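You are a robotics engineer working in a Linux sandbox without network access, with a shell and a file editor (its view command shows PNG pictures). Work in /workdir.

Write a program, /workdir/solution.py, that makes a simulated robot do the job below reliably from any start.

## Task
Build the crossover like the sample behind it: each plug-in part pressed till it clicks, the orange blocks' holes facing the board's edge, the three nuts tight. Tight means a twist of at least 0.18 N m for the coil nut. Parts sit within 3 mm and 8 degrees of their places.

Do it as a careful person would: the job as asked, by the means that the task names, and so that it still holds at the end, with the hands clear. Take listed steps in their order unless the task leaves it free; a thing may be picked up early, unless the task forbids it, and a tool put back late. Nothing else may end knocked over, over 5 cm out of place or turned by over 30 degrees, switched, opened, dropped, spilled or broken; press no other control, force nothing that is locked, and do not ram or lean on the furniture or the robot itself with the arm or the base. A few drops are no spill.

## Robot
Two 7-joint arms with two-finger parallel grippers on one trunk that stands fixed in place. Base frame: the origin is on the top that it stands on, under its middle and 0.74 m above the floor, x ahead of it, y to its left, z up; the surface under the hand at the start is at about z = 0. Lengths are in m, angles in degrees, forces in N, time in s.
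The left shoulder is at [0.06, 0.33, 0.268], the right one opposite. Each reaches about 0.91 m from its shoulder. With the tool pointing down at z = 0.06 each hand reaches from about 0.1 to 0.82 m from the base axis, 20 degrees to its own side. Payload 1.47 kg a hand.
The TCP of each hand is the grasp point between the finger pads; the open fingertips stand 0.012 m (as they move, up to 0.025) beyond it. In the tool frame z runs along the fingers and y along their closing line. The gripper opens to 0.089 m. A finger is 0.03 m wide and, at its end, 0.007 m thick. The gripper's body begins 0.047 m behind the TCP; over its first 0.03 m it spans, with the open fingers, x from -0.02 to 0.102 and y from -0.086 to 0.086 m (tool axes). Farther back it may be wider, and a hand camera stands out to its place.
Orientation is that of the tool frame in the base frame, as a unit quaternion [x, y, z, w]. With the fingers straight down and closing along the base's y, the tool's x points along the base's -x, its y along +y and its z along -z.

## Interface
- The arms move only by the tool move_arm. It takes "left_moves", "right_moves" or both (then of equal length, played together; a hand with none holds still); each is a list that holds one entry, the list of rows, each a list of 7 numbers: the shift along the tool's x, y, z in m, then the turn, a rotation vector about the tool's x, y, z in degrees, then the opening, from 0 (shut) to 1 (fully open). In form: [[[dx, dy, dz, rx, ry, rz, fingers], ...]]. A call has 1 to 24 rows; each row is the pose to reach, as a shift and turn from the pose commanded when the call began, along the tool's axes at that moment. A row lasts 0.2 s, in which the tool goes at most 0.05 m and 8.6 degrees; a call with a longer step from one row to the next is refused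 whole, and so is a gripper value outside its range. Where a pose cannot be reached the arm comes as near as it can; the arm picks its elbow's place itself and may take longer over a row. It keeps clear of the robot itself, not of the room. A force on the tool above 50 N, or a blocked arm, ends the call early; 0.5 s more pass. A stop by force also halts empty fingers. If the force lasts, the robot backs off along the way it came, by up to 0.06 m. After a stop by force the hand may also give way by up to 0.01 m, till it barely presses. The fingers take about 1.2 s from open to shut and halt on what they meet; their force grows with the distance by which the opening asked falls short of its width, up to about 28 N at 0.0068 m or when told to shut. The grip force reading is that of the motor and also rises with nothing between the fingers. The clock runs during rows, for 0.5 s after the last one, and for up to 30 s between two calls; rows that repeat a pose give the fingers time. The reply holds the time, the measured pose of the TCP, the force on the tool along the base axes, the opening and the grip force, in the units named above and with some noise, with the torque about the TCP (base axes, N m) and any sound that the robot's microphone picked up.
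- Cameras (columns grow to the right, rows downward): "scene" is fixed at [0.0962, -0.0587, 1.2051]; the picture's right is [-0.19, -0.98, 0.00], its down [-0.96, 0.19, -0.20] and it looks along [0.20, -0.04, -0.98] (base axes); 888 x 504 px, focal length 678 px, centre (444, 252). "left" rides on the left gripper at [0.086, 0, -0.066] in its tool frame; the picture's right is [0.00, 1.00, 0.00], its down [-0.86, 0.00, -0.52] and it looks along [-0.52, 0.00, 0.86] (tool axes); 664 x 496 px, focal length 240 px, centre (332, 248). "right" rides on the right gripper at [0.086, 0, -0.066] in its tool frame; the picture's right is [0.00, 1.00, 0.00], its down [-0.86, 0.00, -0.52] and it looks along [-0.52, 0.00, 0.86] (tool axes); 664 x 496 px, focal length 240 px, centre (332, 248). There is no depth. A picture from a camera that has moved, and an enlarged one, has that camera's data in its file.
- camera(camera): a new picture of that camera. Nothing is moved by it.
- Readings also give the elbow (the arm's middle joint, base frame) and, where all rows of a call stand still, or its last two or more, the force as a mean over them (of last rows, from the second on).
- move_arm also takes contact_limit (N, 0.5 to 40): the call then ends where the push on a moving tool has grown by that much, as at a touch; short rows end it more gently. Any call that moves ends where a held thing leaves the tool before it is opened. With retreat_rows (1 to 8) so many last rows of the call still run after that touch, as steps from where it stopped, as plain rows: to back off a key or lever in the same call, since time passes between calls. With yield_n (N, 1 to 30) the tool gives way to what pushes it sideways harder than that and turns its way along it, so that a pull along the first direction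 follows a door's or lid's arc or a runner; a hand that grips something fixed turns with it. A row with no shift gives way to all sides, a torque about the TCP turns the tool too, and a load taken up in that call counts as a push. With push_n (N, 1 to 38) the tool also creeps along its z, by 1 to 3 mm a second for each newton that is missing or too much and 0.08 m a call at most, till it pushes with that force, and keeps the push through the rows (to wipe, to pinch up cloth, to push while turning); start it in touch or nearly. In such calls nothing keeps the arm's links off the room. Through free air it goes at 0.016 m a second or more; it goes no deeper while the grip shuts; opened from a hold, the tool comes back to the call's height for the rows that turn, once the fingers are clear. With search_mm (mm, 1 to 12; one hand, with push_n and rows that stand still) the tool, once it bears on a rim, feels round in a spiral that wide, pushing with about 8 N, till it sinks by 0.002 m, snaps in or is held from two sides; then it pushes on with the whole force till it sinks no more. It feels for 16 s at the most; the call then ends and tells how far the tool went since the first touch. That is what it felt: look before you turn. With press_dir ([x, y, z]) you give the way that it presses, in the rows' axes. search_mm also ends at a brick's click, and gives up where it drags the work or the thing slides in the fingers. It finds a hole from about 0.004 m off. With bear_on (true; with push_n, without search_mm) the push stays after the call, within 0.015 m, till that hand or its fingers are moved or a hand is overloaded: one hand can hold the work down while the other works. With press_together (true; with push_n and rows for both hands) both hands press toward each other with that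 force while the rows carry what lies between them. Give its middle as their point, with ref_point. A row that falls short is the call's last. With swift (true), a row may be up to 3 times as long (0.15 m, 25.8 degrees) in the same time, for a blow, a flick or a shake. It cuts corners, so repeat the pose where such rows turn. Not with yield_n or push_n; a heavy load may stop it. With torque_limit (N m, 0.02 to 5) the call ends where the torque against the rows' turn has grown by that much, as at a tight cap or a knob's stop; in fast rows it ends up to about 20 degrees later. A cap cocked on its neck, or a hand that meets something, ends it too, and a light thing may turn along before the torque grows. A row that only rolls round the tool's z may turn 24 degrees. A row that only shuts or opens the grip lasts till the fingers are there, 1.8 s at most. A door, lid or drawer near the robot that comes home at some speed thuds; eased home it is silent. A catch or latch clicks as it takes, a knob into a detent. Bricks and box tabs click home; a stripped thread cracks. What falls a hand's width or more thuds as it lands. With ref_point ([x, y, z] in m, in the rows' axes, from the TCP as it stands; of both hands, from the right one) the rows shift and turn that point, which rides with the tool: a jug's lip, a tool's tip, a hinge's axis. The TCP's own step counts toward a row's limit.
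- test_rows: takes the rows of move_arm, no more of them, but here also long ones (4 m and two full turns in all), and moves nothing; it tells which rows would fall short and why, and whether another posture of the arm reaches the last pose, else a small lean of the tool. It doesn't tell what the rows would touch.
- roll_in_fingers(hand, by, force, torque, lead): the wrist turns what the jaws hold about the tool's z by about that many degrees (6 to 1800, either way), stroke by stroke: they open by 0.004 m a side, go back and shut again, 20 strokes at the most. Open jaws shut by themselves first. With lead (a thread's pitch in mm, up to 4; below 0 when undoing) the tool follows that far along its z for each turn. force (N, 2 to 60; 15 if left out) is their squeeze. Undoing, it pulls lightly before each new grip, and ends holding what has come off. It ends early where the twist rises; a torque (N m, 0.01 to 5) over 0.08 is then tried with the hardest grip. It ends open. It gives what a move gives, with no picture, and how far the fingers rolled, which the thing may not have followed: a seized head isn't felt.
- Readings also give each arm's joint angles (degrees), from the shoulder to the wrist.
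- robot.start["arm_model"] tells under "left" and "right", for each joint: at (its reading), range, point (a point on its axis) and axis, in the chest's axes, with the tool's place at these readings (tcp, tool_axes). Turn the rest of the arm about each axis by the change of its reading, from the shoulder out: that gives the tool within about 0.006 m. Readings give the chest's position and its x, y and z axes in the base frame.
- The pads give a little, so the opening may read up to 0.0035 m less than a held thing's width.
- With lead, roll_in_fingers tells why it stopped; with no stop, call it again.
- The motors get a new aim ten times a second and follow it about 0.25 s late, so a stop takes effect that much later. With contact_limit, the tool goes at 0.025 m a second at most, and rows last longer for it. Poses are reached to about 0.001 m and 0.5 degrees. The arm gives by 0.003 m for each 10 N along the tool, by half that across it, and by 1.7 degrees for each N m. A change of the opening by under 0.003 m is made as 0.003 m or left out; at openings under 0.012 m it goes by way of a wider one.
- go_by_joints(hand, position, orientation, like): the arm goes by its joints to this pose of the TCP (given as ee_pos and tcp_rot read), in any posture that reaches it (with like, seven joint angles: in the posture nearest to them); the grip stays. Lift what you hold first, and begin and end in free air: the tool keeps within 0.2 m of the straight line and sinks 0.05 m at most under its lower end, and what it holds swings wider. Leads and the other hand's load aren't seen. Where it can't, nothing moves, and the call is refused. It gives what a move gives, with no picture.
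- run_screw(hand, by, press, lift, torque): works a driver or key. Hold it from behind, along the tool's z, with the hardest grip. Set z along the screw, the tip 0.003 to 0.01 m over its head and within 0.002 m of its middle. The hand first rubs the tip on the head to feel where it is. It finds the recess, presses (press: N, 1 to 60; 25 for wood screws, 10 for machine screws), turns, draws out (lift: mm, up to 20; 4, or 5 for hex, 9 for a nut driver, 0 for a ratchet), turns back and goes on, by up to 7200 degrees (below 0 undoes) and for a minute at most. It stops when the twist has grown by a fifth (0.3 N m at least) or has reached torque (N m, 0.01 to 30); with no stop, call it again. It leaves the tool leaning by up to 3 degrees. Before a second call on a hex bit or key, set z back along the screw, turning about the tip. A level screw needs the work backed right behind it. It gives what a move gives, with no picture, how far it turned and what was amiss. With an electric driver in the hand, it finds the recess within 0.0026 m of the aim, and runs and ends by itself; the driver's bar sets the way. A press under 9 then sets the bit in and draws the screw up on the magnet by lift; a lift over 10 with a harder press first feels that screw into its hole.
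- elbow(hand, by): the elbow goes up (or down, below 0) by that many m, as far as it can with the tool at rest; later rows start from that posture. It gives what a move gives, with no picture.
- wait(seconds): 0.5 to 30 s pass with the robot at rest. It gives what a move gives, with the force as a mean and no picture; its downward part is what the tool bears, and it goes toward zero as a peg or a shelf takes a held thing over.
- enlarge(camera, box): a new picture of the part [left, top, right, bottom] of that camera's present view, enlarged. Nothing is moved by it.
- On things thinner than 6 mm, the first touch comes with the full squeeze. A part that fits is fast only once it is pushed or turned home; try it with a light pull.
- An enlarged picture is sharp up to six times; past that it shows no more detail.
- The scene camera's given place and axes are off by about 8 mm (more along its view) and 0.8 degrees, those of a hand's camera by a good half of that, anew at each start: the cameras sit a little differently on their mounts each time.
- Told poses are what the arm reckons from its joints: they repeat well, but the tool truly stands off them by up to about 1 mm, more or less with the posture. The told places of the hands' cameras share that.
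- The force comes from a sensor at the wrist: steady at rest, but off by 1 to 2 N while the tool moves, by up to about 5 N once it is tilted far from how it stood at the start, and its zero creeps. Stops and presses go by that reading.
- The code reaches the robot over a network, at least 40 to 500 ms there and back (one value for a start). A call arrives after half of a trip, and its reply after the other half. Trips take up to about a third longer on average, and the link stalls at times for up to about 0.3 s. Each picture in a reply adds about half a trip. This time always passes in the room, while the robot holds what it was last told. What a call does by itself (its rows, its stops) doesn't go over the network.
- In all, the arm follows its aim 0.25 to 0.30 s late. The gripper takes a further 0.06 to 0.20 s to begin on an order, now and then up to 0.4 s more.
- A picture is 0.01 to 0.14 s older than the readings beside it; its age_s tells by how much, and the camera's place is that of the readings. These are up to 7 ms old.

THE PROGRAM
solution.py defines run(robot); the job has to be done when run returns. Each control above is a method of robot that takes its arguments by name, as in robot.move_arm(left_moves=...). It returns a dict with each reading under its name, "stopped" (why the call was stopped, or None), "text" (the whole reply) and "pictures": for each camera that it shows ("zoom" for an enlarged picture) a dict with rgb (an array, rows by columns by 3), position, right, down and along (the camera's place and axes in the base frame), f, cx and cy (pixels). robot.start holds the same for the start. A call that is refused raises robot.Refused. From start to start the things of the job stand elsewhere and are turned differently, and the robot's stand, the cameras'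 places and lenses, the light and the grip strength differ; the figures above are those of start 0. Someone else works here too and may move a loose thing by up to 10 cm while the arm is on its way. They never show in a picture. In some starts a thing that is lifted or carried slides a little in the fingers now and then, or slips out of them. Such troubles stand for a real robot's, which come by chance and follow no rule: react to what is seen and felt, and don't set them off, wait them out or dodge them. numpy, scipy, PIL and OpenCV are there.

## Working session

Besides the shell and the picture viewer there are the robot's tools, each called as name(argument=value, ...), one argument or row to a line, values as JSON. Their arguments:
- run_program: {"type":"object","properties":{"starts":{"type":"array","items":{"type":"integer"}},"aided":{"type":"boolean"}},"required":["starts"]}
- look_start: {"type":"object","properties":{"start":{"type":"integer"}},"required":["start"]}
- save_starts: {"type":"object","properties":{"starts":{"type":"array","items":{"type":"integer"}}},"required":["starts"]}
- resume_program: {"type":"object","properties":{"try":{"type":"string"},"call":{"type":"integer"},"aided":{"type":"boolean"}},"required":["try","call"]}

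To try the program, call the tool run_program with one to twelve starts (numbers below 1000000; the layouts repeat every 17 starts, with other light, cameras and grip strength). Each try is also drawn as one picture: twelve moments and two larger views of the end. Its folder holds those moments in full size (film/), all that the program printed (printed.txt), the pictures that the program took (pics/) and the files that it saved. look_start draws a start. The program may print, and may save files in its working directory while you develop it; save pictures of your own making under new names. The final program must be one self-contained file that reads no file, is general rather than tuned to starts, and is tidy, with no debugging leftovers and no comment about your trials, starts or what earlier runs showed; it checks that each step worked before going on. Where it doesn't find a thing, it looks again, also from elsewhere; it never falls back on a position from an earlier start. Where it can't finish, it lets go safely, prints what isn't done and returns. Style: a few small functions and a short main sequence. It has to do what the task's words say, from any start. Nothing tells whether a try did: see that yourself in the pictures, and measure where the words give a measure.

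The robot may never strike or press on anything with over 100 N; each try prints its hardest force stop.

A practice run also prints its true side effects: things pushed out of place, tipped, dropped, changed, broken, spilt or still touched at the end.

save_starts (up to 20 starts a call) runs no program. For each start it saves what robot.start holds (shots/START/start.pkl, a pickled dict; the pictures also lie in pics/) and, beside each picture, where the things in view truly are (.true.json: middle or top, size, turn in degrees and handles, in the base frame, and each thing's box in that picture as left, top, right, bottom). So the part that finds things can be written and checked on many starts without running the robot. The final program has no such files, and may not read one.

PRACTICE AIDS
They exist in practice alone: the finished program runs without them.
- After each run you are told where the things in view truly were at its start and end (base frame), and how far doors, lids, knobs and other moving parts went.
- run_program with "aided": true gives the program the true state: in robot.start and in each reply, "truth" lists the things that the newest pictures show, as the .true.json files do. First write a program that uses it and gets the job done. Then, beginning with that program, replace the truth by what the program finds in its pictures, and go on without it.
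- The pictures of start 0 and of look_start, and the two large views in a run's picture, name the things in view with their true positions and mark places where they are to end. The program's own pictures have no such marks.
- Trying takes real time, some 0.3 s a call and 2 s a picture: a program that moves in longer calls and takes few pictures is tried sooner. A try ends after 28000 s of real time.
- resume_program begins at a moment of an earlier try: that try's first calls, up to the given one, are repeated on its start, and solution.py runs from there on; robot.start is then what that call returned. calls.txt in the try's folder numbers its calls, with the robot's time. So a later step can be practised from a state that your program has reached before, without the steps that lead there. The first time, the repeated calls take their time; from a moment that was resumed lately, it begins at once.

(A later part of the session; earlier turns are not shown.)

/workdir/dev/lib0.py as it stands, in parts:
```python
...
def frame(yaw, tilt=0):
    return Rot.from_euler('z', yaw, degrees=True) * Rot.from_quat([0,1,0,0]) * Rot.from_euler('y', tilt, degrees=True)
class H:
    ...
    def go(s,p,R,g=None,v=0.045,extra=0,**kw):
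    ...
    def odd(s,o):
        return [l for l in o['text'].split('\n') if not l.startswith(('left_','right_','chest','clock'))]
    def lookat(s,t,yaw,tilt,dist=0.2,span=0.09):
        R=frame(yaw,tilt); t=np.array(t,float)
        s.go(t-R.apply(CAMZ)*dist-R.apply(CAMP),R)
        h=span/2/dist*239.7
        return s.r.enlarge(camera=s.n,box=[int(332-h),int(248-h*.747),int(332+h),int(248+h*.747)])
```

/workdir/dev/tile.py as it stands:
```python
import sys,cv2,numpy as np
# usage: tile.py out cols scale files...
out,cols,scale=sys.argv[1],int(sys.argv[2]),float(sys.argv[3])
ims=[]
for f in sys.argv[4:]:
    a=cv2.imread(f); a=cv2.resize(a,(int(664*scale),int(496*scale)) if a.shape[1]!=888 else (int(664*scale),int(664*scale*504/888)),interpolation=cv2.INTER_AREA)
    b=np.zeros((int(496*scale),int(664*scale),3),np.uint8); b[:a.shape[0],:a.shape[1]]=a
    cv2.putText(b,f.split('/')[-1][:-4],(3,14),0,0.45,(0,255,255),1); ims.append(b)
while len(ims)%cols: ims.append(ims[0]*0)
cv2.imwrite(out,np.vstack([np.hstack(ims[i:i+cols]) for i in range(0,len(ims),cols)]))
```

View /workdir/view/a.png

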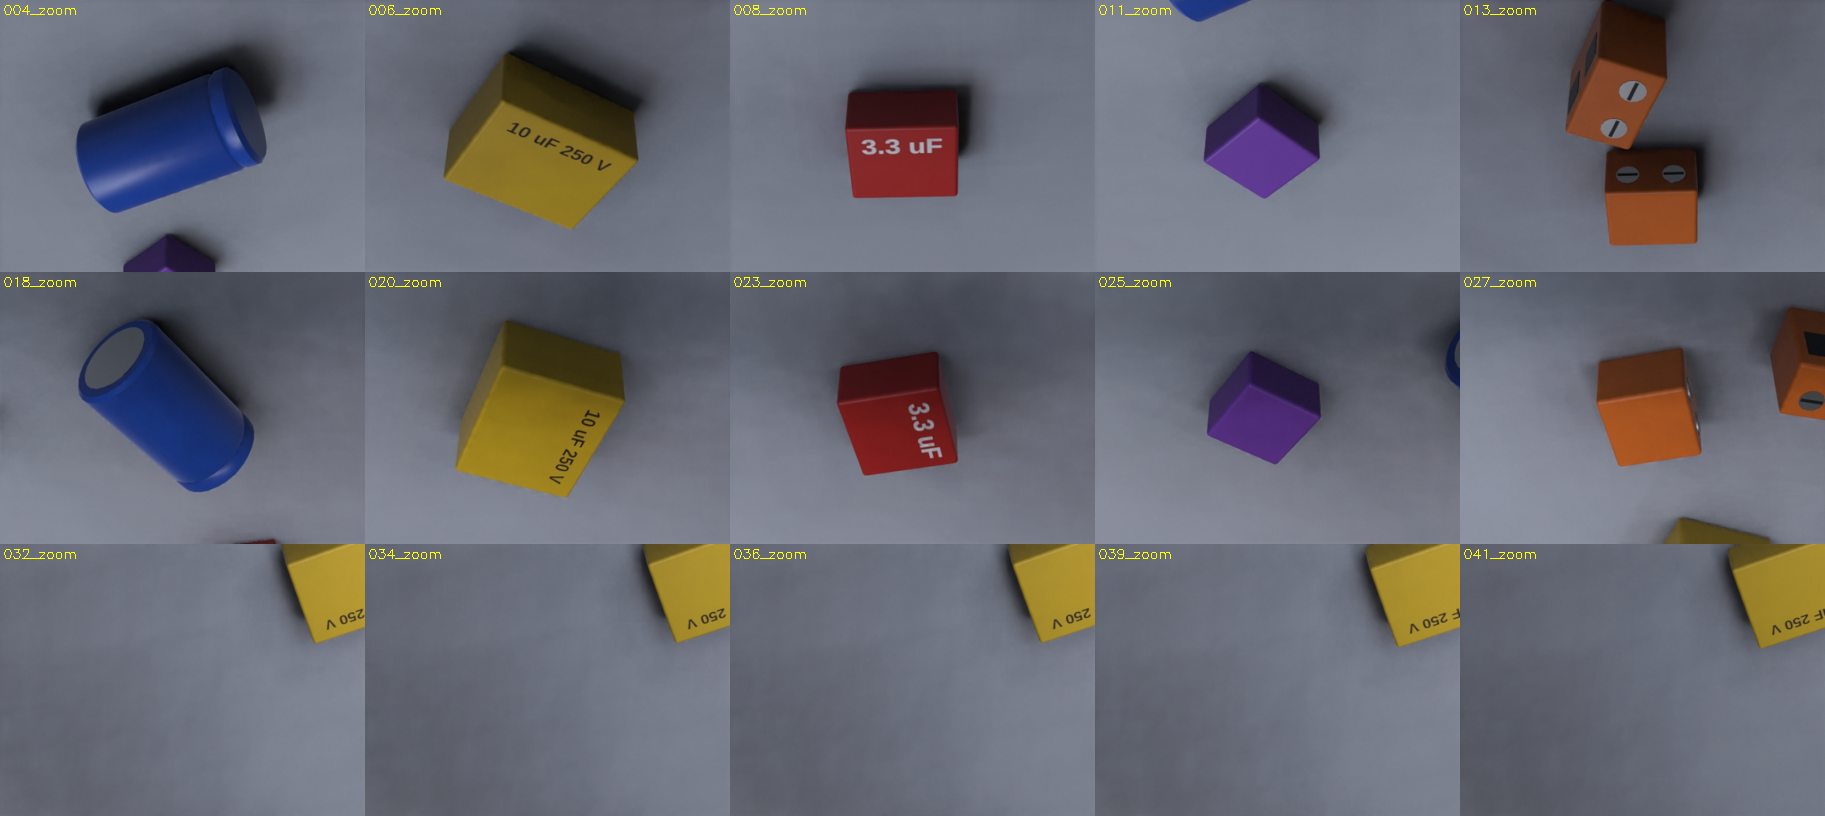

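```bash
cd /workdir; cat > solution.py <<'E'
import sys; sys.path.insert(0,'/workdir/dev')
from lib0 import *
def run(robot):
    L=H(robot,'left');R=H(robot,'right')
    L.go([0.35,0.35,0.33],frame(0))
    R.lookat([0.59,-0.10,0.05],0,0,0.30,0.40)
    robot.enlarge(camera='right',box=[200,130,350,242])
    robot.enlarge(camera='right',box=[320,130,470,242])
    robot.enlarge(camera='right',box=[200,230,350,342])
    robot.enlarge(camera='right',box=[320,230,470,342])
    R.lookat([0.52,-0.10,0.05],0,-25,0.28,0.36)
    robot.enlarge(camera='right',box=[200,180,350,292])
    robot.enlarge(camera='right',box=[320,180,470,292])
    R.go([0.35,-0.4,0.2],frame(-45))
    for yaw in (-90,-150,-200,-250):
        R.lookat([0.349,-0.585,0.007],yaw,-12,0.21,0.09)
    for yaw in (0,90,180):
        L.lookat([0.429,0.182,0.006],yaw,-12,0.21,0.09)
    L.lookat([0.401,0.27,0.009],120,-20,0.21,0.09)
    L.lookat([0.401,0.27,0.009],60,30,0.21,0.09)
    L.lookat([0.178,0.098,0.014],-120+60,-20,0.23,0.1)
    L.lookat([0.32,-0.03,0.02],-60,-20,0.23,0.12)
E
```

```text
(no output)
```

run_program(
  starts=[0],
  aided=true,
)

```text
start 0: the program ran to its end; ended at 38 s after 34 calls; force stops 0; side effects: none; picture: runs/005_start0/film.png
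truly, at the start (base frame, m): crossover board middle [0.253, -0.121, 0.026], turned -89.0 degrees; large coil middle [0.107, -0.129, 0.016], turned -177.0 degrees; medium coil middle [0.178, 0.098, 0.014], turned 33.0 degrees; small coil middle [0.165, 0.265, 0.011], turned 178.0 degrees; coil nut middle [0.372, 0.061, 0.009], turned -75.0 degrees; coil nut middle [0.272, 0.158, 0.009], turned -109.0 degrees; coil nut middle [0.401, 0.27, 0.009], turned -167.0 degrees; round capacitor middle [0.339, -0.521, 0.013], turned 37.0 degrees; film capacitor middle [0.371, -0.349, 0.009], turned 159.0 degrees; film capacitor middle [0.423, -0.497, 0.007], turned -168.0 degrees; power resistor middle [0.153, -0.379, 0.006], turned -31.0 degrees; power resistor middle [0.429, 0.182, 0.006], turned -16.0 degrees; terminal block middle [0.107, -0.243, 0.011], turned -88.0 degrees; terminal block middle [0.278, -0.323, 0.011], turned -101.0 degrees; terminal block middle [0.295, -0.366, 0.008], turned -167.0 degrees; level link middle [0.349, -0.585, 0.007], turned -33.0 degrees
truly, at the end (base frame, m): crossover board middle [0.253, -0.121, 0.026], turned -89.0 degrees; large coil middle [0.107, -0.129, 0.016], turned -177.0 degrees; medium coil middle [0.178, 0.098, 0.014], turned 33.0 degrees; small coil middle [0.165, 0.265, 0.011], turned 178.0 degrees; coil nut middle [0.372, 0.061, 0.009], turned -75.0 degrees; coil nut middle [0.272, 0.158, 0.009], turned -109.0 degrees; coil nut middle [0.401, 0.27, 0.009], turned -167.0 degrees; round capacitor middle [0.053, -0.438, 0.013], turned -17.0 degrees; round capacitor middle [0.339, -0.521, 0.013], turned 37.0 degrees; film capacitor middle [0.371, -0.349, 0.009], turned 159.0 degrees; film capacitor middle [0.423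, -0.497, 0.007], turned -168.0 degrees; power resistor middle [0.153, -0.379, 0.006], turned -31.0 degrees; power resistor middle [0.429, 0.182, 0.006], turned -16.0 degrees; terminal block middle [0.107, -0.243, 0.011], turned -88.0 degrees; terminal block middle [0.278, -0.323, 0.011], turned -101.0 degrees; terminal block middle [0.295, -0.366, 0.008], turned -167.0 degrees
  ! left None 0.0628 [0.1968, 0.1906, 0.1252] [82.3, -115.7, -60.9, 181.2, -63.1, 100.4, -133.6] ['left hand out of reach, approached as far as the arm can: row 13 (row 13: joint 2, 4 at its end (1 is at the shoulder); short by 0.004 m and 2.0 degrees)', "left joints allow a turn about the tool's z of: [40.0, -300.0]"]
```

```bash
cd /workdir; P=runs/005_start0/pics; python3 dev/tile.py view/a.png 3 0.9 $(ls $P/*zoom.png | head -8); python3 dev/tile.py view/b.png 4 0.6 $(ls $P/*zoom.png | tail -n +9)
```

```text
(no output)
```

View /workdir/view/a.png

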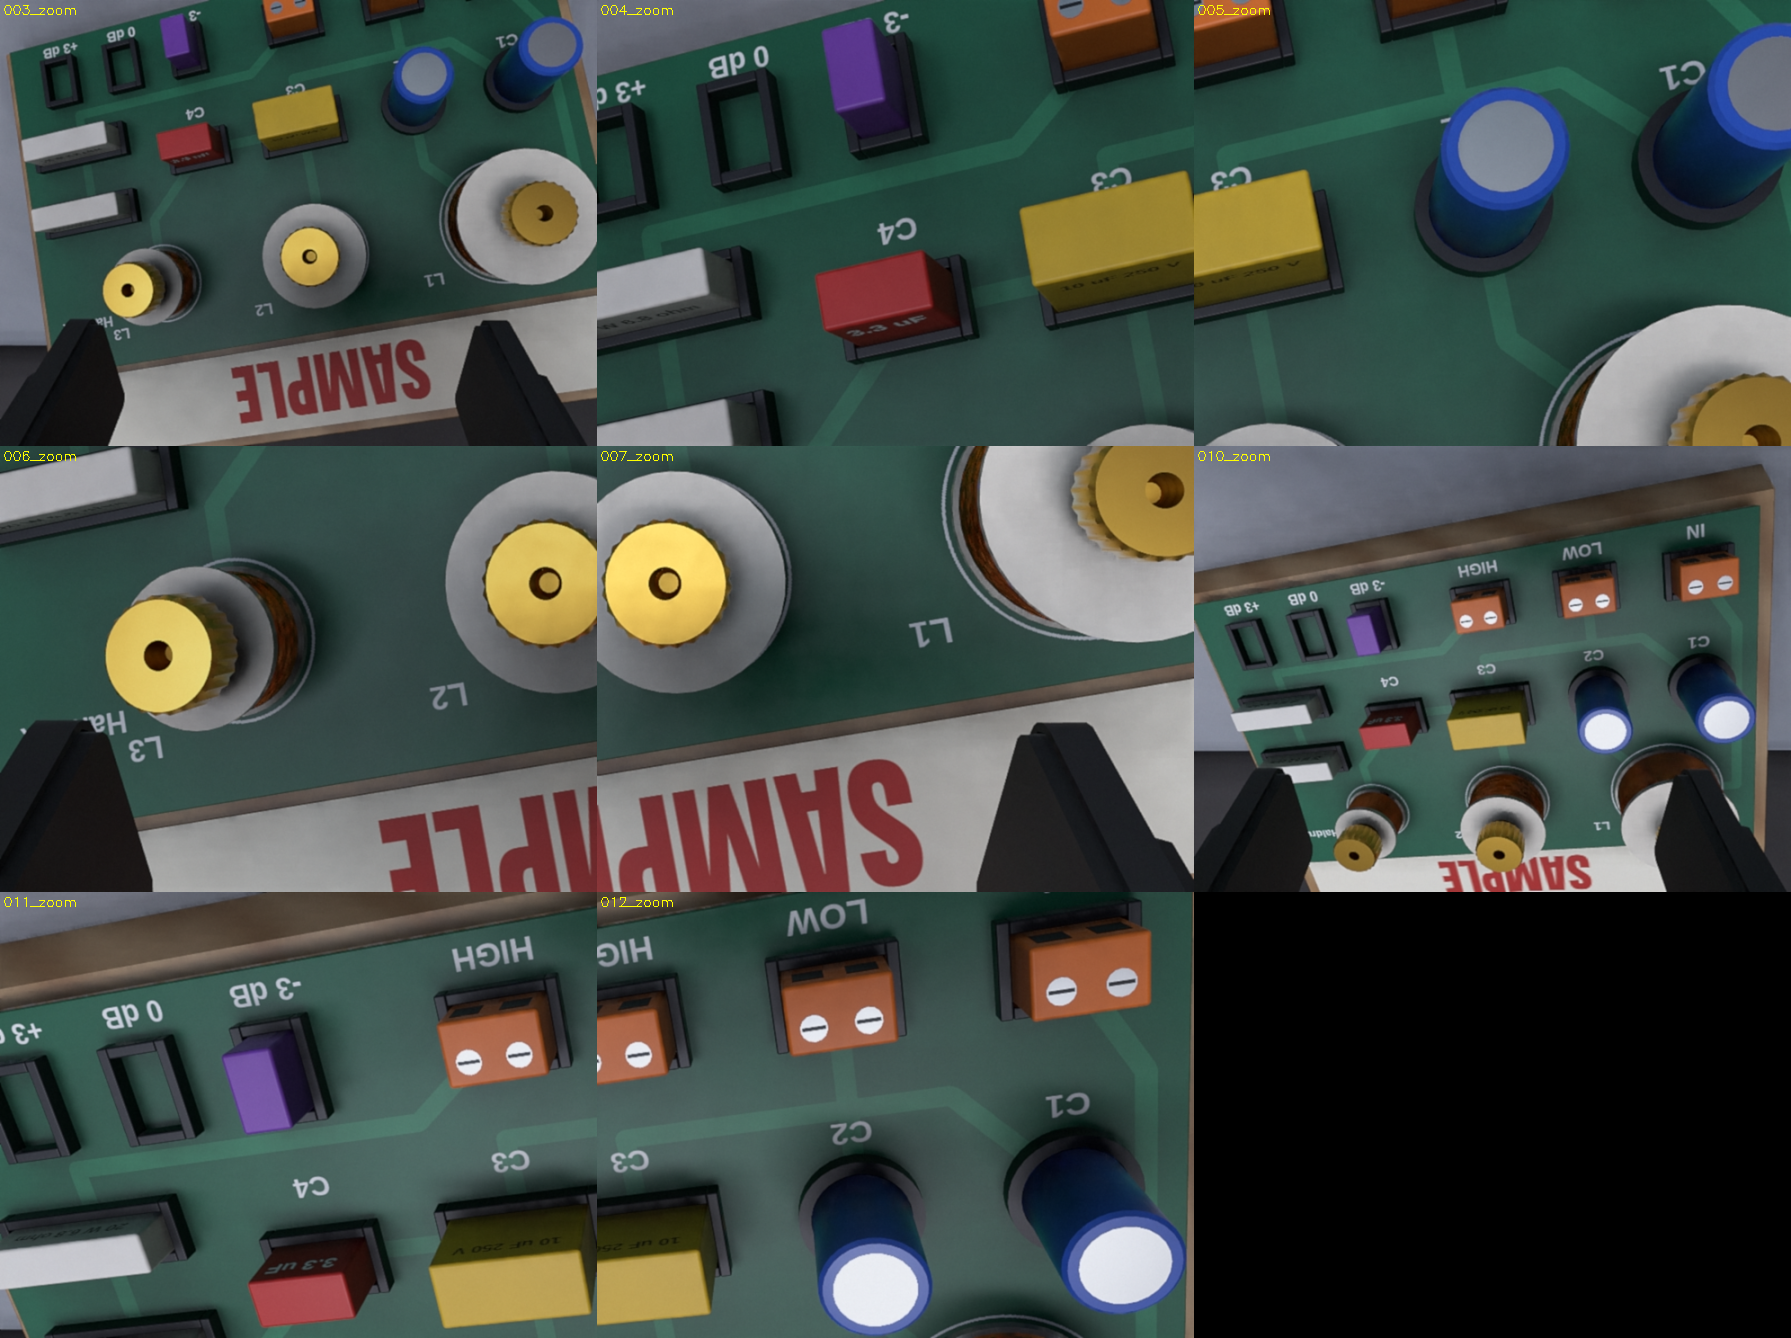

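View /workdir/view/b.png

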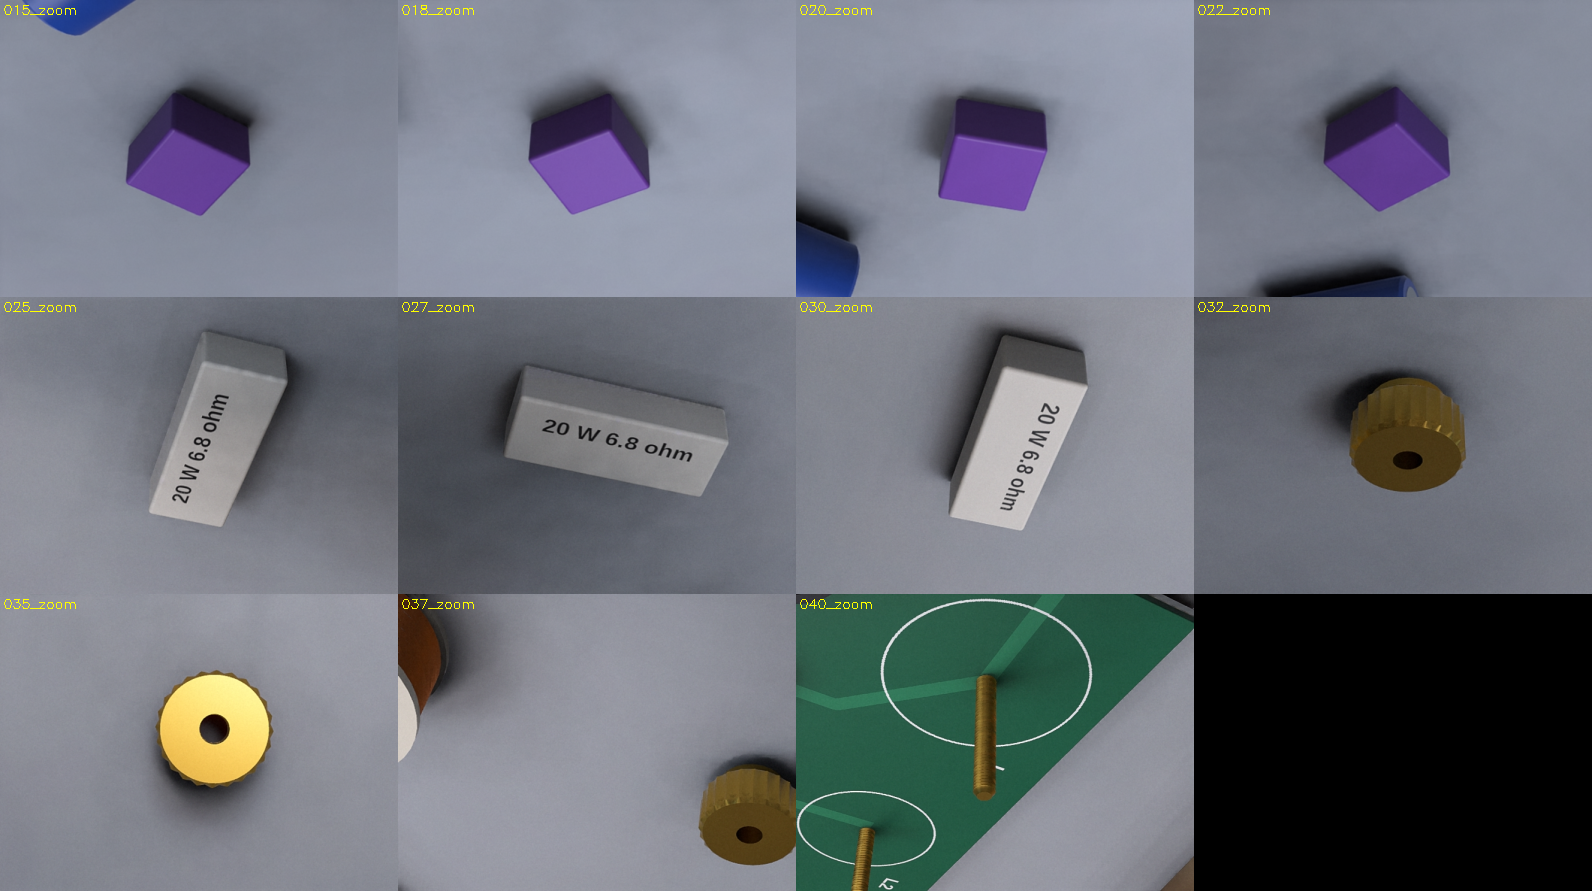

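```bash
cd /workdir
cat > dev/k0.py <<'E'
import pickle,numpy as np
from scipy.spatial.transform import Rotation as Rot
np.set_printoptions(precision=4,suppress=True,linewidth=160)
for s in (0,1):
  d=pickle.load(open(f'/workdir/shots/{s}/start.pkl','rb'))
  for n in ('left','right'):
    m=d['arm_model'][n]; P=np.array(m['point']);A=np.array(m['axis']);q0=np.array(m['at'])
    R=Rot.identity();t=np.zeros(3);out=[]
    for i in range(7):
        out.append(np.r_[R.apply(P[i])+t,R.apply(A[i])])
        r=Rot.from_rotvec(A[i]/np.linalg.norm(A[i])*(-q0[i]),degrees=True)
        t=t+R.apply(P[i]-r.apply(P[i]));R=R*r
    print(n);print(np.array(out));print(R.apply(m['tcp'])+t,R.apply(np.array(m['tool_axes'])).round(3).tolist())
E
python3 dev/k0.py
```

```text
left
[[ 0.06    0.33    0.      0.      0.     -1.    ]
 [ 0.06    0.33    0.     -0.0001  1.      0.    ]
 [ 0.06    0.33    0.293  -0.0001  0.     -1.    ]
 [ 0.1125  0.33    0.293  -0.      1.      0.    ]
 [ 0.035   0.33    0.6355 -0.      0.0001 -1.    ]
 [ 0.035   0.33    0.6355  0.      1.      0.    ]
 [-0.0409  0.33    0.7326 -0.0001 -0.     -1.    ]]
[-0.041   0.3301  0.8824] [[-1.0, -0.0, 0.0], [0.0, -1.0, 0.0], [0.0, 0.0, 1.0]]
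right
[[ 0.06   -0.33    0.      0.      0.      1.    ]
 [ 0.06   -0.33    0.      0.0001  1.      0.    ]
 [ 0.06   -0.33    0.2931  0.     -0.      1.    ]
 [ 0.1125 -0.33    0.293   0.0002  1.      0.    ]
 [ 0.035  -0.3301  0.6356  0.     -0.      1.    ]
 [ 0.035  -0.3301  0.6356  0.0002  1.     -0.    ]
 [-0.041  -0.3299  0.7326  0.0001  0.0001  1.    ]]
[-0.0409 -0.3299  0.8824] [[-1.0, 0.0, 0.0], [-0.0, -1.0, 0.0], [0.0, 0.0, 1.0]]
left
[[ 0.06    0.33    0.      0.      0.     -1.    ]
 [ 0.06    0.33    0.     -0.      1.      0.    ]
 [ 0.06    0.33    0.293  -0.     -0.     -1.    ]
 [ 0.1125  0.33    0.293  -0.0001  1.      0.    ]
 [ 0.0351  0.3301  0.6356 -0.0001  0.     -1.    ]
 [ 0.0351  0.3301  0.6356 -0.0001  1.     -0.    ]
 [-0.0409  0.33    0.7325 -0.0002  0.     -1.    ]]
[-0.0408  0.3299  0.8823] [[-1.0, -0.0, 0.0], [0.0, -1.0, -0.0], [0.0, -0.0, 1.0]]
right
[[ 0.06   -0.33    0.      0.      0.      1.    ]
 [ 0.06   -0.33    0.      0.0001  1.      0.    ]
 [ 0.06   -0.33    0.293  -0.     -0.      1.    ]
 [ 0.1124 -0.33    0.293   0.0001  1.      0.    ]
 [ 0.0349 -0.33    0.6355  0.0001 -0.0001  1.    ]
 [ 0.0349 -0.33    0.6355  0.0001  1.      0.0001]
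 [-0.0411 -0.33    0.7325  0.0001 -0.0001  1.    ]]
[-0.0411 -0.33    0.8823] [[-1.0, 0.0, 0.0], [-0.0, -1.0, -0.0], [0.0, -0.0, 1.0]]
```

```bash
cd /workdir; cat > dev/kin.py <<'E'
import numpy as np
from scipy.spatial.transform import Rotation as Rot
class Kin:
    def __init__(s, start, n):
        m=start['arm_model'][n]
        R,t=Rot.identity(),np.zeros(3); pts=[];axs=[]
        for p,a,q in zip(np.array(m['point']),np.array(m['axis']),m['at']):
            pts.append(R.apply(p)+t); axs.append(np.round(R.apply(a)))
            r=Rot.from_rotvec(-q*a/np.linalg.norm(a),degrees=True)
            t,R=t+R.apply(p-r.apply(p)),R*r
        pts.append(R.apply(m['tcp'])+t)
        s.first=pts[0]+start['chest position']; s.links=np.diff(pts,axis=0); s.axes=np.array(axs)
        s.tool=np.round(R.apply(np.array(m['tool_axes']))).T
        s.lo,s.hi=np.radians(m['range']).T
        s.K=np.array([np.cross(np.eye(3),a) for a in s.axes]); s.K2=s.K@s.K
    def fk(s,q):
        q=np.atleast_2d(q); n=len(q)
        P=np.empty((n,8,3));F=np.empty((n,8,3,3)); P[:,0]=s.first; R=np.eye(3)
        for j in range(7):
            R=R@(np.eye(3)+np.sin(q[:,j,None,None])*s.K[j]+(1-np.cos(q[:,j,None,None]))*s.K2[j])
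            F[:,j]=R; P[:,j+1]=P[:,j]+R@s.links[j]
        F[:,7]=R@s.tool
        return P,F
    def ik(s,p,R,q,it=30,margin=0.0):
        q=np.atleast_2d(q).copy()
        for i in range(it+1):
            P,F=s.fk(q)
            w=Rot.from_matrix(R@F[:,7].transpose(0,2,1)).as_rotvec()
            e=np.concatenate([p-P[:,7],0.25*w],1)
            if i==it: break
            A=np.einsum('njab,jb->nja',F[:,:7],s.axes)
            J=np.concatenate([np.cross(A,P[:,7:]-P[:,:7]),0.25*A],2)
            dq=(J@np.linalg.solve(J.transpose(0,2,1)@J+2e-4*np.eye(6),e[...,None]))[...,0]
            q=np.clip(q+dq*np.minimum(1,0.5/(abs(dq).max(1,keepdims=True)+1e-9)),s.lo+margin,s.hi-margin)
        return q,np.linalg.norm(e,axis=1)
E
cat > solution.py <<'E'
import sys; sys.path.insert(0,'/workdir/dev')
from lib0 import *
from kin import Kin
np.set_printoptions(precision=4,suppress=True,linewidth=160)
def run(robot):
    f=open('log.txt','w')
    L=H(robot,'left');R=H(robot,'right')
    K=Kin(robot.start,'left')
    P=[0.36,0.40]
    L.go(P+[0.2],frame(0))
    for tilt,gs in ((0,(1,0.8,0.6,0.45,0.3,0.15,0)),(-20,(0.3,)),(20,(0.3,)),(45,(0.3,)),(60,(0.3,0.6))):
        for g in gs:
            L.go(P+[0.05],frame(0,tilt),g,extra=5)
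            o=L.go(P+[0.0],frame(0,tilt),v=0.003,contact_limit=3)
            q=np.radians(o['left_joint angles'])
            print(tilt,g,o['left_ee_pos'],o['left_grip_width'],o['left_contact_force'],o['left_torque'],o['stopped'],K.fk(q)[0][0,7]-o['left_ee_pos'],file=f)
            L.go(P+[0.05],frame(0,tilt))
    L.go([0.42,0.25,0.2],frame(-90),0.4)
    o=R.go([0.42,-0.12,0.25],frame(60,-40))
    print(o['text'],file=f)
    o=robot.camera(camera='right')
    robot.enlarge(camera='right',box=[200,100,464,297])
    L.go([0.42,0.25,0.2],frame(0),0.4)
    robot.camera(camera='right')
    robot.enlarge(camera='right',box=[200,100,464,297])
    # go_by_joints
    rng=np.random.default_rng(0)
    p=np.array([0.3,0.45,0.2]);Rm=frame(0)
    q,e=K.ik(p,Rm.as_matrix(),rng.uniform(K.lo,K.hi,(40,7))*0.7,60,0.15)
    for qq in q[e<1e-4][:8]:
        t=time.time()
        try:
            o=robot.go_by_joints(hand='left',position=list(p),orientation=list(Rm.as_quat()),like=list(np.degrees(qq)))
            print(np.degrees(qq).round(1),o['left_joint angles'],o['clock'],o['left_ee_pos'],L.odd(o),time.time()-t,file=f)
        except robot.Refused as x: print(np.degrees(qq).round(1),x,file=f)
    f.close()
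E
```

```text
(no output)
```

run_program(
  starts=[0],
  aided=true,
)

```text
start 0: the program ran to its end; ended at 125 s after 52 calls; force stops 0; side effects: none; picture: runs/006_start0/film.png
truly, at the start (base frame, m): crossover board middle [0.253, -0.121, 0.026], turned -89.0 degrees; large coil middle [0.107, -0.129, 0.016], turned -177.0 degrees; medium coil middle [0.178, 0.098, 0.014], turned 33.0 degrees; small coil middle [0.165, 0.265, 0.011], turned 178.0 degrees; coil nut middle [0.372, 0.061, 0.009], turned -75.0 degrees; coil nut middle [0.272, 0.158, 0.009], turned -109.0 degrees; coil nut middle [0.401, 0.27, 0.009], turned -167.0 degrees; round capacitor middle [0.339, -0.521, 0.013], turned 37.0 degrees; film capacitor middle [0.371, -0.349, 0.009], turned 159.0 degrees; film capacitor middle [0.423, -0.497, 0.007], turned -168.0 degrees; power resistor middle [0.153, -0.379, 0.006], turned -31.0 degrees; power resistor middle [0.429, 0.182, 0.006], turned -16.0 degrees; terminal block middle [0.107, -0.243, 0.011], turned -88.0 degrees; terminal block middle [0.278, -0.323, 0.011], turned -101.0 degrees; terminal block middle [0.295, -0.366, 0.008], turned -167.0 degrees; level link middle [0.349, -0.585, 0.007], turned -33.0 degrees
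truly, at the end (base frame, m): crossover board middle [0.253, -0.121, 0.026], turned -89.0 degrees; large coil middle [0.107, -0.129, 0.016], turned -177.0 degrees; medium coil middle [0.178, 0.098, 0.014], turned 33.0 degrees; small coil middle [0.165, 0.265, 0.011], turned 178.0 degrees; coil nut middle [0.372, 0.061, 0.009], turned -75.0 degrees; coil nut middle [0.272, 0.158, 0.009], turned -109.0 degrees; coil nut middle [0.401, 0.27, 0.009], turned -167.0 degrees; round capacitor middle [0.339, -0.521, 0.013], turned 37.0 degrees; film capacitor middle [0.371, -0.349, 0.009], turned 159.0 degrees; film capacitor middle [0.423, -0.497, 0.007], turned -168.0 degrees; power resistor middle [0.153, -0.379, 0.006], turned -31.0 degrees; power resistor middle [0.429, 0.182, 0.006], turned -16.0 degrees; terminal block middle [0.107, -0.243, 0.011], turned -88.0 degrees; terminal block middle [0.278, -0.323, 0.011], turned -101.0 degrees; terminal block middle [0.295, -0.366, 0.008], turned -167.0 degrees; level link middle [0.349, -0.585, 0.007], turned -33.0 degrees
5, -11.5, -156.7] ["left joints allow a turn about the tool's z of: [20.0, -360.0]", "stopped in row 9 (left hand): the force on the tool changed by as much as was asked; the commanded pose now lies on the row's line, as far along as the tool got"]
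  ! left stopped in row 9 (left hand): the force on the tool changed by as much as was asked; the commanded pose now lies on the row's line, as far along as the tool got 0.029 [0.3601, 0.4018, 0.0289] [93.4, -27.1, -106.6, 142.8, -36.2, 56.4, -162.4] ["left joints allow a turn about the tool's z of: [30.0, -360.0]", "stopped in row 9 (left hand): the force on the tool changed by as much as was asked; the commanded pose now lies on the row's line, as far along as the tool got"]
  ! left stopped in row 9 (left hand): the force on the tool changed by as much as was asked; the commanded pose now lies on the row's line, as far along as the tool got 0.0285 [0.3593, 0.3999, 0.0285] [118.4, -45.7, -123.0, 118.9, -34.3, 88.6, -158.9] ["left joints allow a turn about the tool's z of: [40.0, -350.0]", "stopped in row 9 (left hand): the force on the tool changed by as much as was asked; the commanded pose now lies on the row's line, as far along as the tool got"]
  ! left stopped in row 8 (left hand): the force on the tool changed by as much as was asked; the commanded pose now lies on the row's line, as far along as the tool got 0.0316 [0.3606, 0.4, 0.0316] [128.9, -55.3, -129.4, 104.9, -32.1, 104.7, -158.2] ["left joints allow a turn about the tool's z of: [50.0, -350.0]", "stopped in row 8 (left hand): the force on the tool changed by as much as was asked; the commanded pose now lies on the row's line, as far along as the tool got"]
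  ! left stopped in row 8 (left hand): the force on the tool changed by as much as was asked; the commanded pose now lies on the row's line, as far along as the tool got 0.0316 [0.3598, 0.4, 0.0316] [127.9, -56.1, -128.5, 104.8, -32.2, 105.0, -157.5] ["left joints allow a turn about the tool's z of: [50.0, -350.0]", "stopped in row 8 (left hand): the force on the tool changed by as much as was asked; the commanded pose now lies on the row's line, as far along as the tool got"]
  ! left None 0.0429 [0.4079, 0.2793, 0.1711] [133.4, -115.9, -48.3, 125.1, -78.1, 148.1, -175.4] ['left hand out of reach, approached as far as the arm can: row 12 (row 12: joint 2, 7 at its end (1 is at the shoulder); short by 0.011 m and 6.0 degrees)', "left joints allow a turn about the tool's z of: [0.0, -360.0]"]
```

```bash
cd /workdir; R=$(ls -d runs/* | tail -1); grep -v '^left_\|^right_\|^chest' $R/log.txt; python3 dev/tile.py view/a.png 2 1 $(ls $R/pics/*.png | tail -4)
```

```text
0 1 [0.3592, 0.4009, 0.0122] 0.0889 [0.1, 0.1, 1.4] [0.01, 0.02, 0.02] stopped in row 15 (left hand): the force on the tool changed by as much as was asked; the commanded pose now lies on the row's line, as far along as the tool got [0.0003 0.0001 0.0001]
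0 0.8 [0.3604, 0.4002, 0.0183] 0.0711 [-1.0, 0.1, 3.8] [0.04, 0.04, 0.02] stopped in row 13 (left hand): the force on the tool changed by as much as was asked; the commanded pose now lies on the row's line, as far along as the tool got [0.0005 0.0002 0.0003]
0 0.6 [0.36, 0.3991, 0.0224] 0.0528 [-0.3, -0.3, 2.4] [0.0, 0.01, 0.01] stopped in row 11 (left hand): the force on the tool changed by as much as was asked; the commanded pose now lies on the row's line, as far along as the tool got [-0.0003 -0.0003 -0.0001]
0 0.45 [0.3599, 0.3996, 0.024] 0.0399 [0.2, -0.4, 1.1] [0.02, 0.01, 0.01] stopped in row 11 (left hand): the force on the tool changed by as much as was asked; the commanded pose now lies on the row's line, as far along as the tool got [ 0.0008 -0.0001  0.0006]
0 0.3 [0.3599, 0.4003, 0.0249] 0.027 [0.4, -0.4, 1.2] [0.0, 0.04, 0.0] stopped in row 10 (left hand): the force on the tool changed by as much as was asked; the commanded pose now lies on the row's line, as far along as the tool got [0.0006 0.0003 0.0005]
0 0.15 [0.36, 0.3998, 0.0251] 0.0129 [0.0, -0.2, 1.4] [-0.04, -0.02, -0.01] stopped in row 10 (left hand): the force on the tool changed by as much as was asked; the commanded pose now lies on the row's line, as far along as the tool got [-0.0001  0.0001  0.0002]
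0 0 [0.3605, 0.4006, 0.0245] 0.0 [0.0, 0.0, 0.9] [-0.02, -0.03, 0.0] stopped in row 11 (left hand): the force on the tool changed by as much as was asked; the commanded pose now lies on the row's line, as far along as the tool got [ 0.0005 -0.      0.0001]
-20 0.3 [0.36, 0.3979, 0.0284] 0.027 [-1.9, -0.6, 4.2] [0.06, 0.11, 0.02] stopped in row 9 (left hand): the force on the tool changed by as much as was asked; the commanded pose now lies on the row's line, as far along as the tool got [0.0007 0.0003 0.0005]
20 0.3 [0.3601, 0.4018, 0.0289] 0.027 [0.1, -0.1, 1.2] [0.04, 0.0, 0.0] stopped in row 9 (left hand): the force on the tool changed by as much as was asked; the commanded pose now lies on the row's line, as far along as the tool got [0.0004 0.0004 0.0002]
45 0.3 [0.3593, 0.3999, 0.0285] 0.027 [0.0, -0.1, 1.3] [0.08, 0.01, 0.01] stopped in row 9 (left hand): the force on the tool changed by as much as was asked; the commanded pose now lies on the row's line, as far along as the tool got [0.0002 0.0001 0.0001]
60 0.3 [0.3606, 0.4, 0.0316] 0.027 [0.1, -0.4, 0.5] [0.06, -0.07, -0.01] stopped in row 8 (left hand): the force on the tool changed by as much as was asked; the commanded pose now lies on the row's line, as far along as the tool got [0.0001 0.0007 0.0002]
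60 0.6 [0.3598, 0.4, 0.0316] 0.0528 [0.0, -0.4, 0.4] [0.06, -0.06, -0.01] stopped in row 8 (left hand): the force on the tool changed by as much as was asked; the commanded pose now lies on the row's line, as far along as the tool got [ 0.0004 -0.      0.0001]
clock: 79.1
right joints allow a turn about the tool's z of: [360.0, 0.0]
[-80.4 -57.9  44.3 153.4  37.2  78.3 118.2] [-78.8, -56.6, 43.3, 153.5, 35.9, 77.3, 119.6] 87.8 [0.2998, 0.4501, 0.1998] [] 3.2405881881713867
[  50.8  -82.4  -52.8  150.2  -53.4  100.5 -153. ] [48.8, -80.0, -52.6, 150.5, -52.3, 98.2, -154.5] 93.9 [0.3, 0.4503, 0.1998] [] 3.361797332763672
[-118.4   95.7  128.1  148.6  -58.9  113.9 -145.1] [-118.1, 95.9, 128.3, 148.5, -59.0, 114.3, -145.0] 98.7 [0.2998, 0.4502, 0.2003] [] 2.3502140045166016
[  33.7  -63.5  -47.8  152.6  -41.9   83.1 -166.4] [33.2, -63.0, -47.6, 152.7, -41.5, 82.6, -167.0] 103.1 [0.2999, 0.4499, 0.1997] [] 1.9392173290252686
[  73.3   24.5 -116.6  131.8 -155.2  -62.2  -57.8] [71.7, 26.2, -116.4, 132.1, -153.3, -62.8, -60.3] 107.0 [0.2996, 0.45, 0.2] [] 2.0131514072418213
[  72.1 -107.4  -48.3  147.1  -62.5  126.6 -138.3] [69.1, -104.6, -49.4, 147.7, -61.9, 123.2, -139.9] 111.5 [0.2997, 0.45, 0.1997] [] 2.0705454349517822
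[ -5.1 -42.8 -19.3 155.7 -14.2  66.1 166.4] [-8.3, -42.0, -16.4, 155.7, -12.0, 65.7, 164.5] 118.3 [0.2998, 0.4501, 0.2004] [] 3.36865234375
[  59.9  -93.6  -52.2  148.8  -58.1  111.8 -146.3] [58.0, -90.8, -52.7, 148.9, -57.1, 109.2, -147.6] 125.2 [0.3004, 0.4502, 0.1999] [] 3.3093628883361816
```

View /workdir/view/a.png

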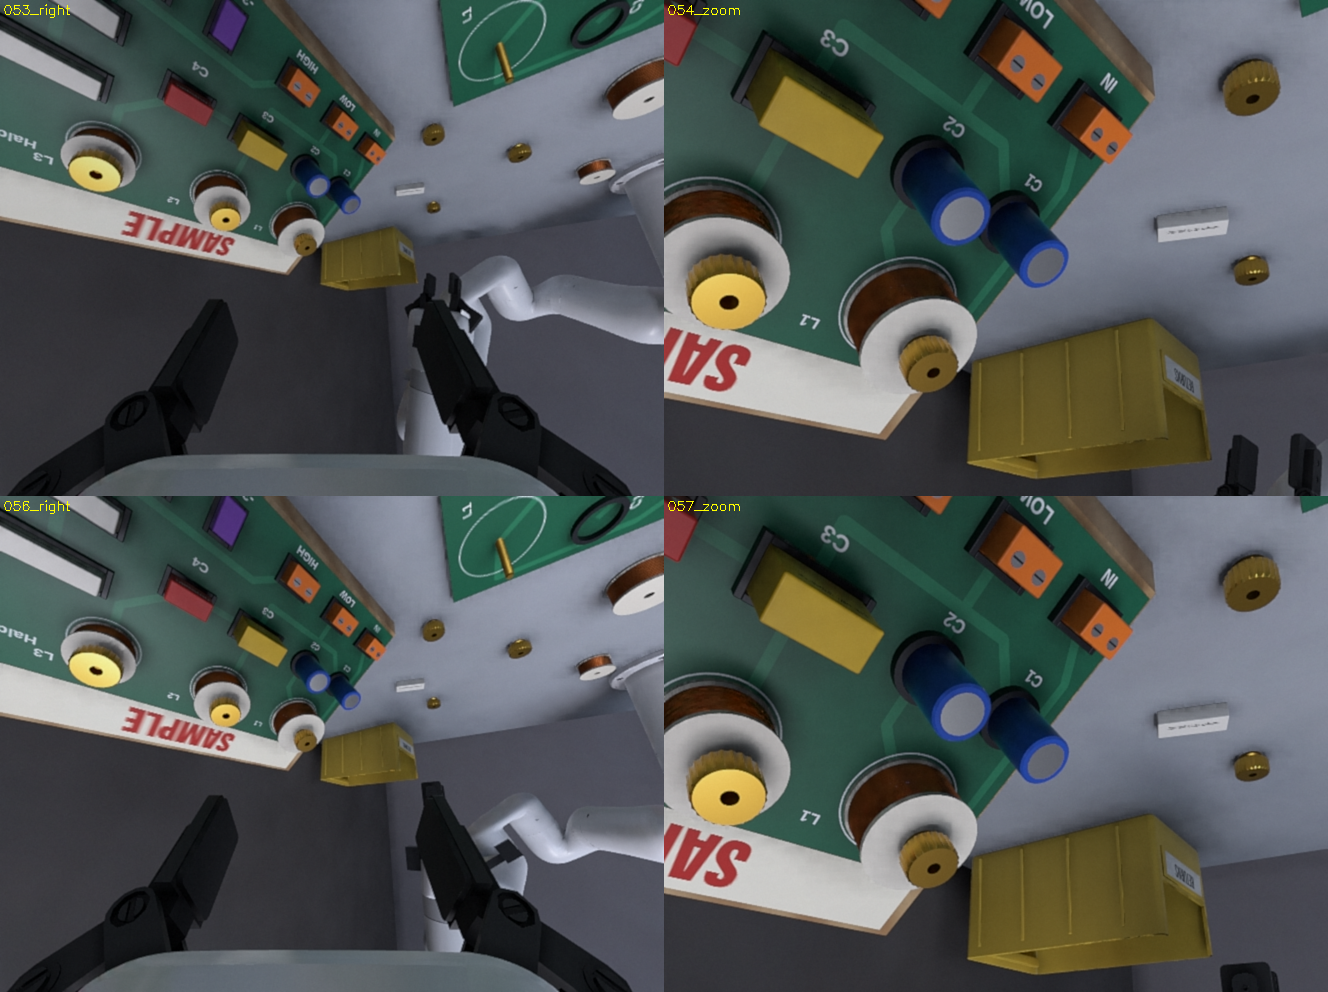

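```bash
cd /workdir; cat >> dev/lib0.py <<'E'
from kin import Kin
np.set_printoptions(precision=4,suppress=True,linewidth=160)
def jump(h,p,Rm,pref=None):
    K=h.K=getattr(h,'K',None) or Kin(h.r.start,h.n)
    rng=np.random.default_rng(0)
    q,e=K.ik(np.array(p,float),Rm.as_matrix(),rng.uniform(K.lo,K.hi,(200,7))*0.7,60,0.15)
    q=q[e<1e-4]; P,F=K.fk(q)
    c=-np.minimum(q-K.lo,K.hi-q).min(1)*0.3-P[:,3,2]*3-P[:,4,2]*3+0.1*abs(q[:,4])+0.05*abs(q[:,0])
    qq=q[c.argmin()]
    o=h.r.go_by_joints(hand=h.n,position=list(map(float,p)),orientation=list(Rm.as_quat()),like=list(np.degrees(qq)))
    h.p=np.array(p,float);h.R=Rm;h.o=o
    return o
E
sed -i 's/^            print(.  !.*$/            print("  !",s.n,(o["stopped"] or "")[:60],round(e,4),o[s.n+"_ee_pos"],o[s.n+"_contact_force"],o[s.n+"_grip_width"],[l for l in s.odd(o) if "joints allow" not in l and "changed by as much" not in l],file=LOG,flush=True)/' dev/lib0.py; sed -i '2a LOG=open("log.txt","a")' dev/lib0.py
cat > solution.py <<'E'
import sys; sys.path.insert(0,'/workdir/dev')
from lib0 import *
def shot(robot,p,span):
    c=robot.start['pictures']['scene']; d=np.array(p)-c['position']; z=d@c['along']
    u=c['cx']+c['f']*d@c['right']/z; v=c['cy']+c['f']*d@c['down']/z; h=span/2*c['f']/z
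    o=robot.enlarge(camera='scene',box=[int(u-h),int(v-h*.57),int(u+h),int(v+h*.57)])
    return o
def run(robot):
    L=H(robot,'left');R=H(robot,'right')
    jump(R,[0.3,-0.6,0.3],frame(-45))
    out=[]
    for Rm,g in ((Rot.from_matrix(np.array([[1,0,0],[0,0,1],[0,-1,0]]).T),0.3),(Rot.from_matrix(np.array([[0,0,1],[-1,0,0],[0,-1,0]]).T),1),(None,0.3),(None,0)):
        if Rm is not None: jump(L,[0.25,-0.15,0.25],Rm)
        o=L.go(L.p,L.R,g,extra=5)
        z=shot(robot,[0.25,-0.05,0.25],0.42)
        out.append((o,z['pictures']['zoom']))
    pickle.dump(out,open('out.pkl','wb'))
E
```

```text
(no output)
```

run_program(
  starts=[0],
  aided=true,
)

```text
start 0: the program ran to its end; ended at 21 s after 11 calls; force stops 0; side effects: none; picture: runs/007_start0/film.png
truly, at the start (base frame, m): crossover board middle [0.253, -0.121, 0.026], turned -89.0 degrees; large coil middle [0.107, -0.129, 0.016], turned -177.0 degrees; medium coil middle [0.178, 0.098, 0.014], turned 33.0 degrees; small coil middle [0.165, 0.265, 0.011], turned 178.0 degrees; coil nut middle [0.372, 0.061, 0.009], turned -75.0 degrees; coil nut middle [0.272, 0.158, 0.009], turned -109.0 degrees; coil nut middle [0.401, 0.27, 0.009], turned -167.0 degrees; round capacitor middle [0.339, -0.521, 0.013], turned 37.0 degrees; film capacitor middle [0.371, -0.349, 0.009], turned 159.0 degrees; film capacitor middle [0.423, -0.497, 0.007], turned -168.0 degrees; power resistor middle [0.153, -0.379, 0.006], turned -31.0 degrees; power resistor middle [0.429, 0.182, 0.006], turned -16.0 degrees; terminal block middle [0.107, -0.243, 0.011], turned -88.0 degrees; terminal block middle [0.278, -0.323, 0.011], turned -101.0 degrees; terminal block middle [0.295, -0.366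, 0.008], turned -167.0 degrees; level link middle [0.349, -0.585, 0.007], turned -33.0 degrees
truly, at the end (base frame, m): crossover board middle [0.253, -0.121, 0.026], turned -89.0 degrees; large coil middle [0.107, -0.129, 0.016], turned -177.0 degrees; medium coil middle [0.178, 0.098, 0.014], turned 33.0 degrees; coil nut middle [0.372, 0.061, 0.009], turned -75.0 degrees; coil nut middle [0.272, 0.158, 0.009], turned -109.0 degrees; coil nut middle [0.401, 0.27, 0.009], turned -167.0 degrees; round capacitor middle [0.339, -0.521, 0.013], turned 37.0 degrees; film capacitor middle [0.371, -0.349, 0.009], turned 159.0 degrees; film capacitor middle [0.423, -0.497, 0.007], turned -168.0 degrees; power resistor middle [0.153, -0.379, 0.006], turned -31.0 degrees; power resistor middle [0.429, 0.182, 0.006], turned -16.0 degrees; terminal block middle [0.107, -0.243, 0.011], turned -88.0 degrees; terminal block middle [0.278, -0.323, 0.011], turned -101.0 degrees; terminal block middle [0.295, -0.366, 0.008], turned -167.0 degrees; level link middle [0.349, -0.585, 0.007], turned -33.0 degrees; sample crossover middle [0.549, -0.1, 0.082], turned -77.0 degrees
```

```bash
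cd /workdir; cat > dev/t1.py <<'E'
import pickle,glob,cv2,numpy as np
from scipy.spatial.transform import Rotation as Rot
out=pickle.load(open(sorted(glob.glob('runs/*/out.pkl'))[-1],'rb'));ims=[]
for k,(o,c) in enumerate(out):
    R=Rot.from_quat(o['left_tcp_rot']).as_matrix();p=np.array(o['left_ee_pos'])
    a=R[:,0] if k==0 else R[:,1]
    zz,xx=np.meshgrid(np.arange(-280,50,0.4)/1e3,np.arange(-110,130,0.4)/1e3)
    d=p+zz[...,None]*R[:,2]+xx[...,None]*a-c['position'];z=d@c['along']
    im=cv2.remap(c['rgb'],(c['cx']+c['f']*(d@c['right'])/z).astype('f4'),(c['cy']+c['f']*(d@c['down'])/z).astype('f4'),1)
    im=(255*(im/255)**0.7).astype('u1')[:,:,::-1].copy()
    for v in range(-280,50,20):
        for w in range(-100,130,20): cv2.circle(im,(int((v+280)/.4),int((w+110)/.4)),1,(0,0,255),-1)
        cv2.putText(im,str(v),(int((v+280)/.4)-12,12),0,0.35,(0,255,255))
    for w in range(-100,130,20): cv2.putText(im,str(w),(2,int((w+110)/.4)+4),0,0.35,(0,255,255))
    ims.append(im)
cv2.imwrite('view/a.png',np.vstack([np.hstack(ims[:2]),np.hstack(ims[2:])]))
E
python3 dev/t1.py
```

```text
(no output)
```

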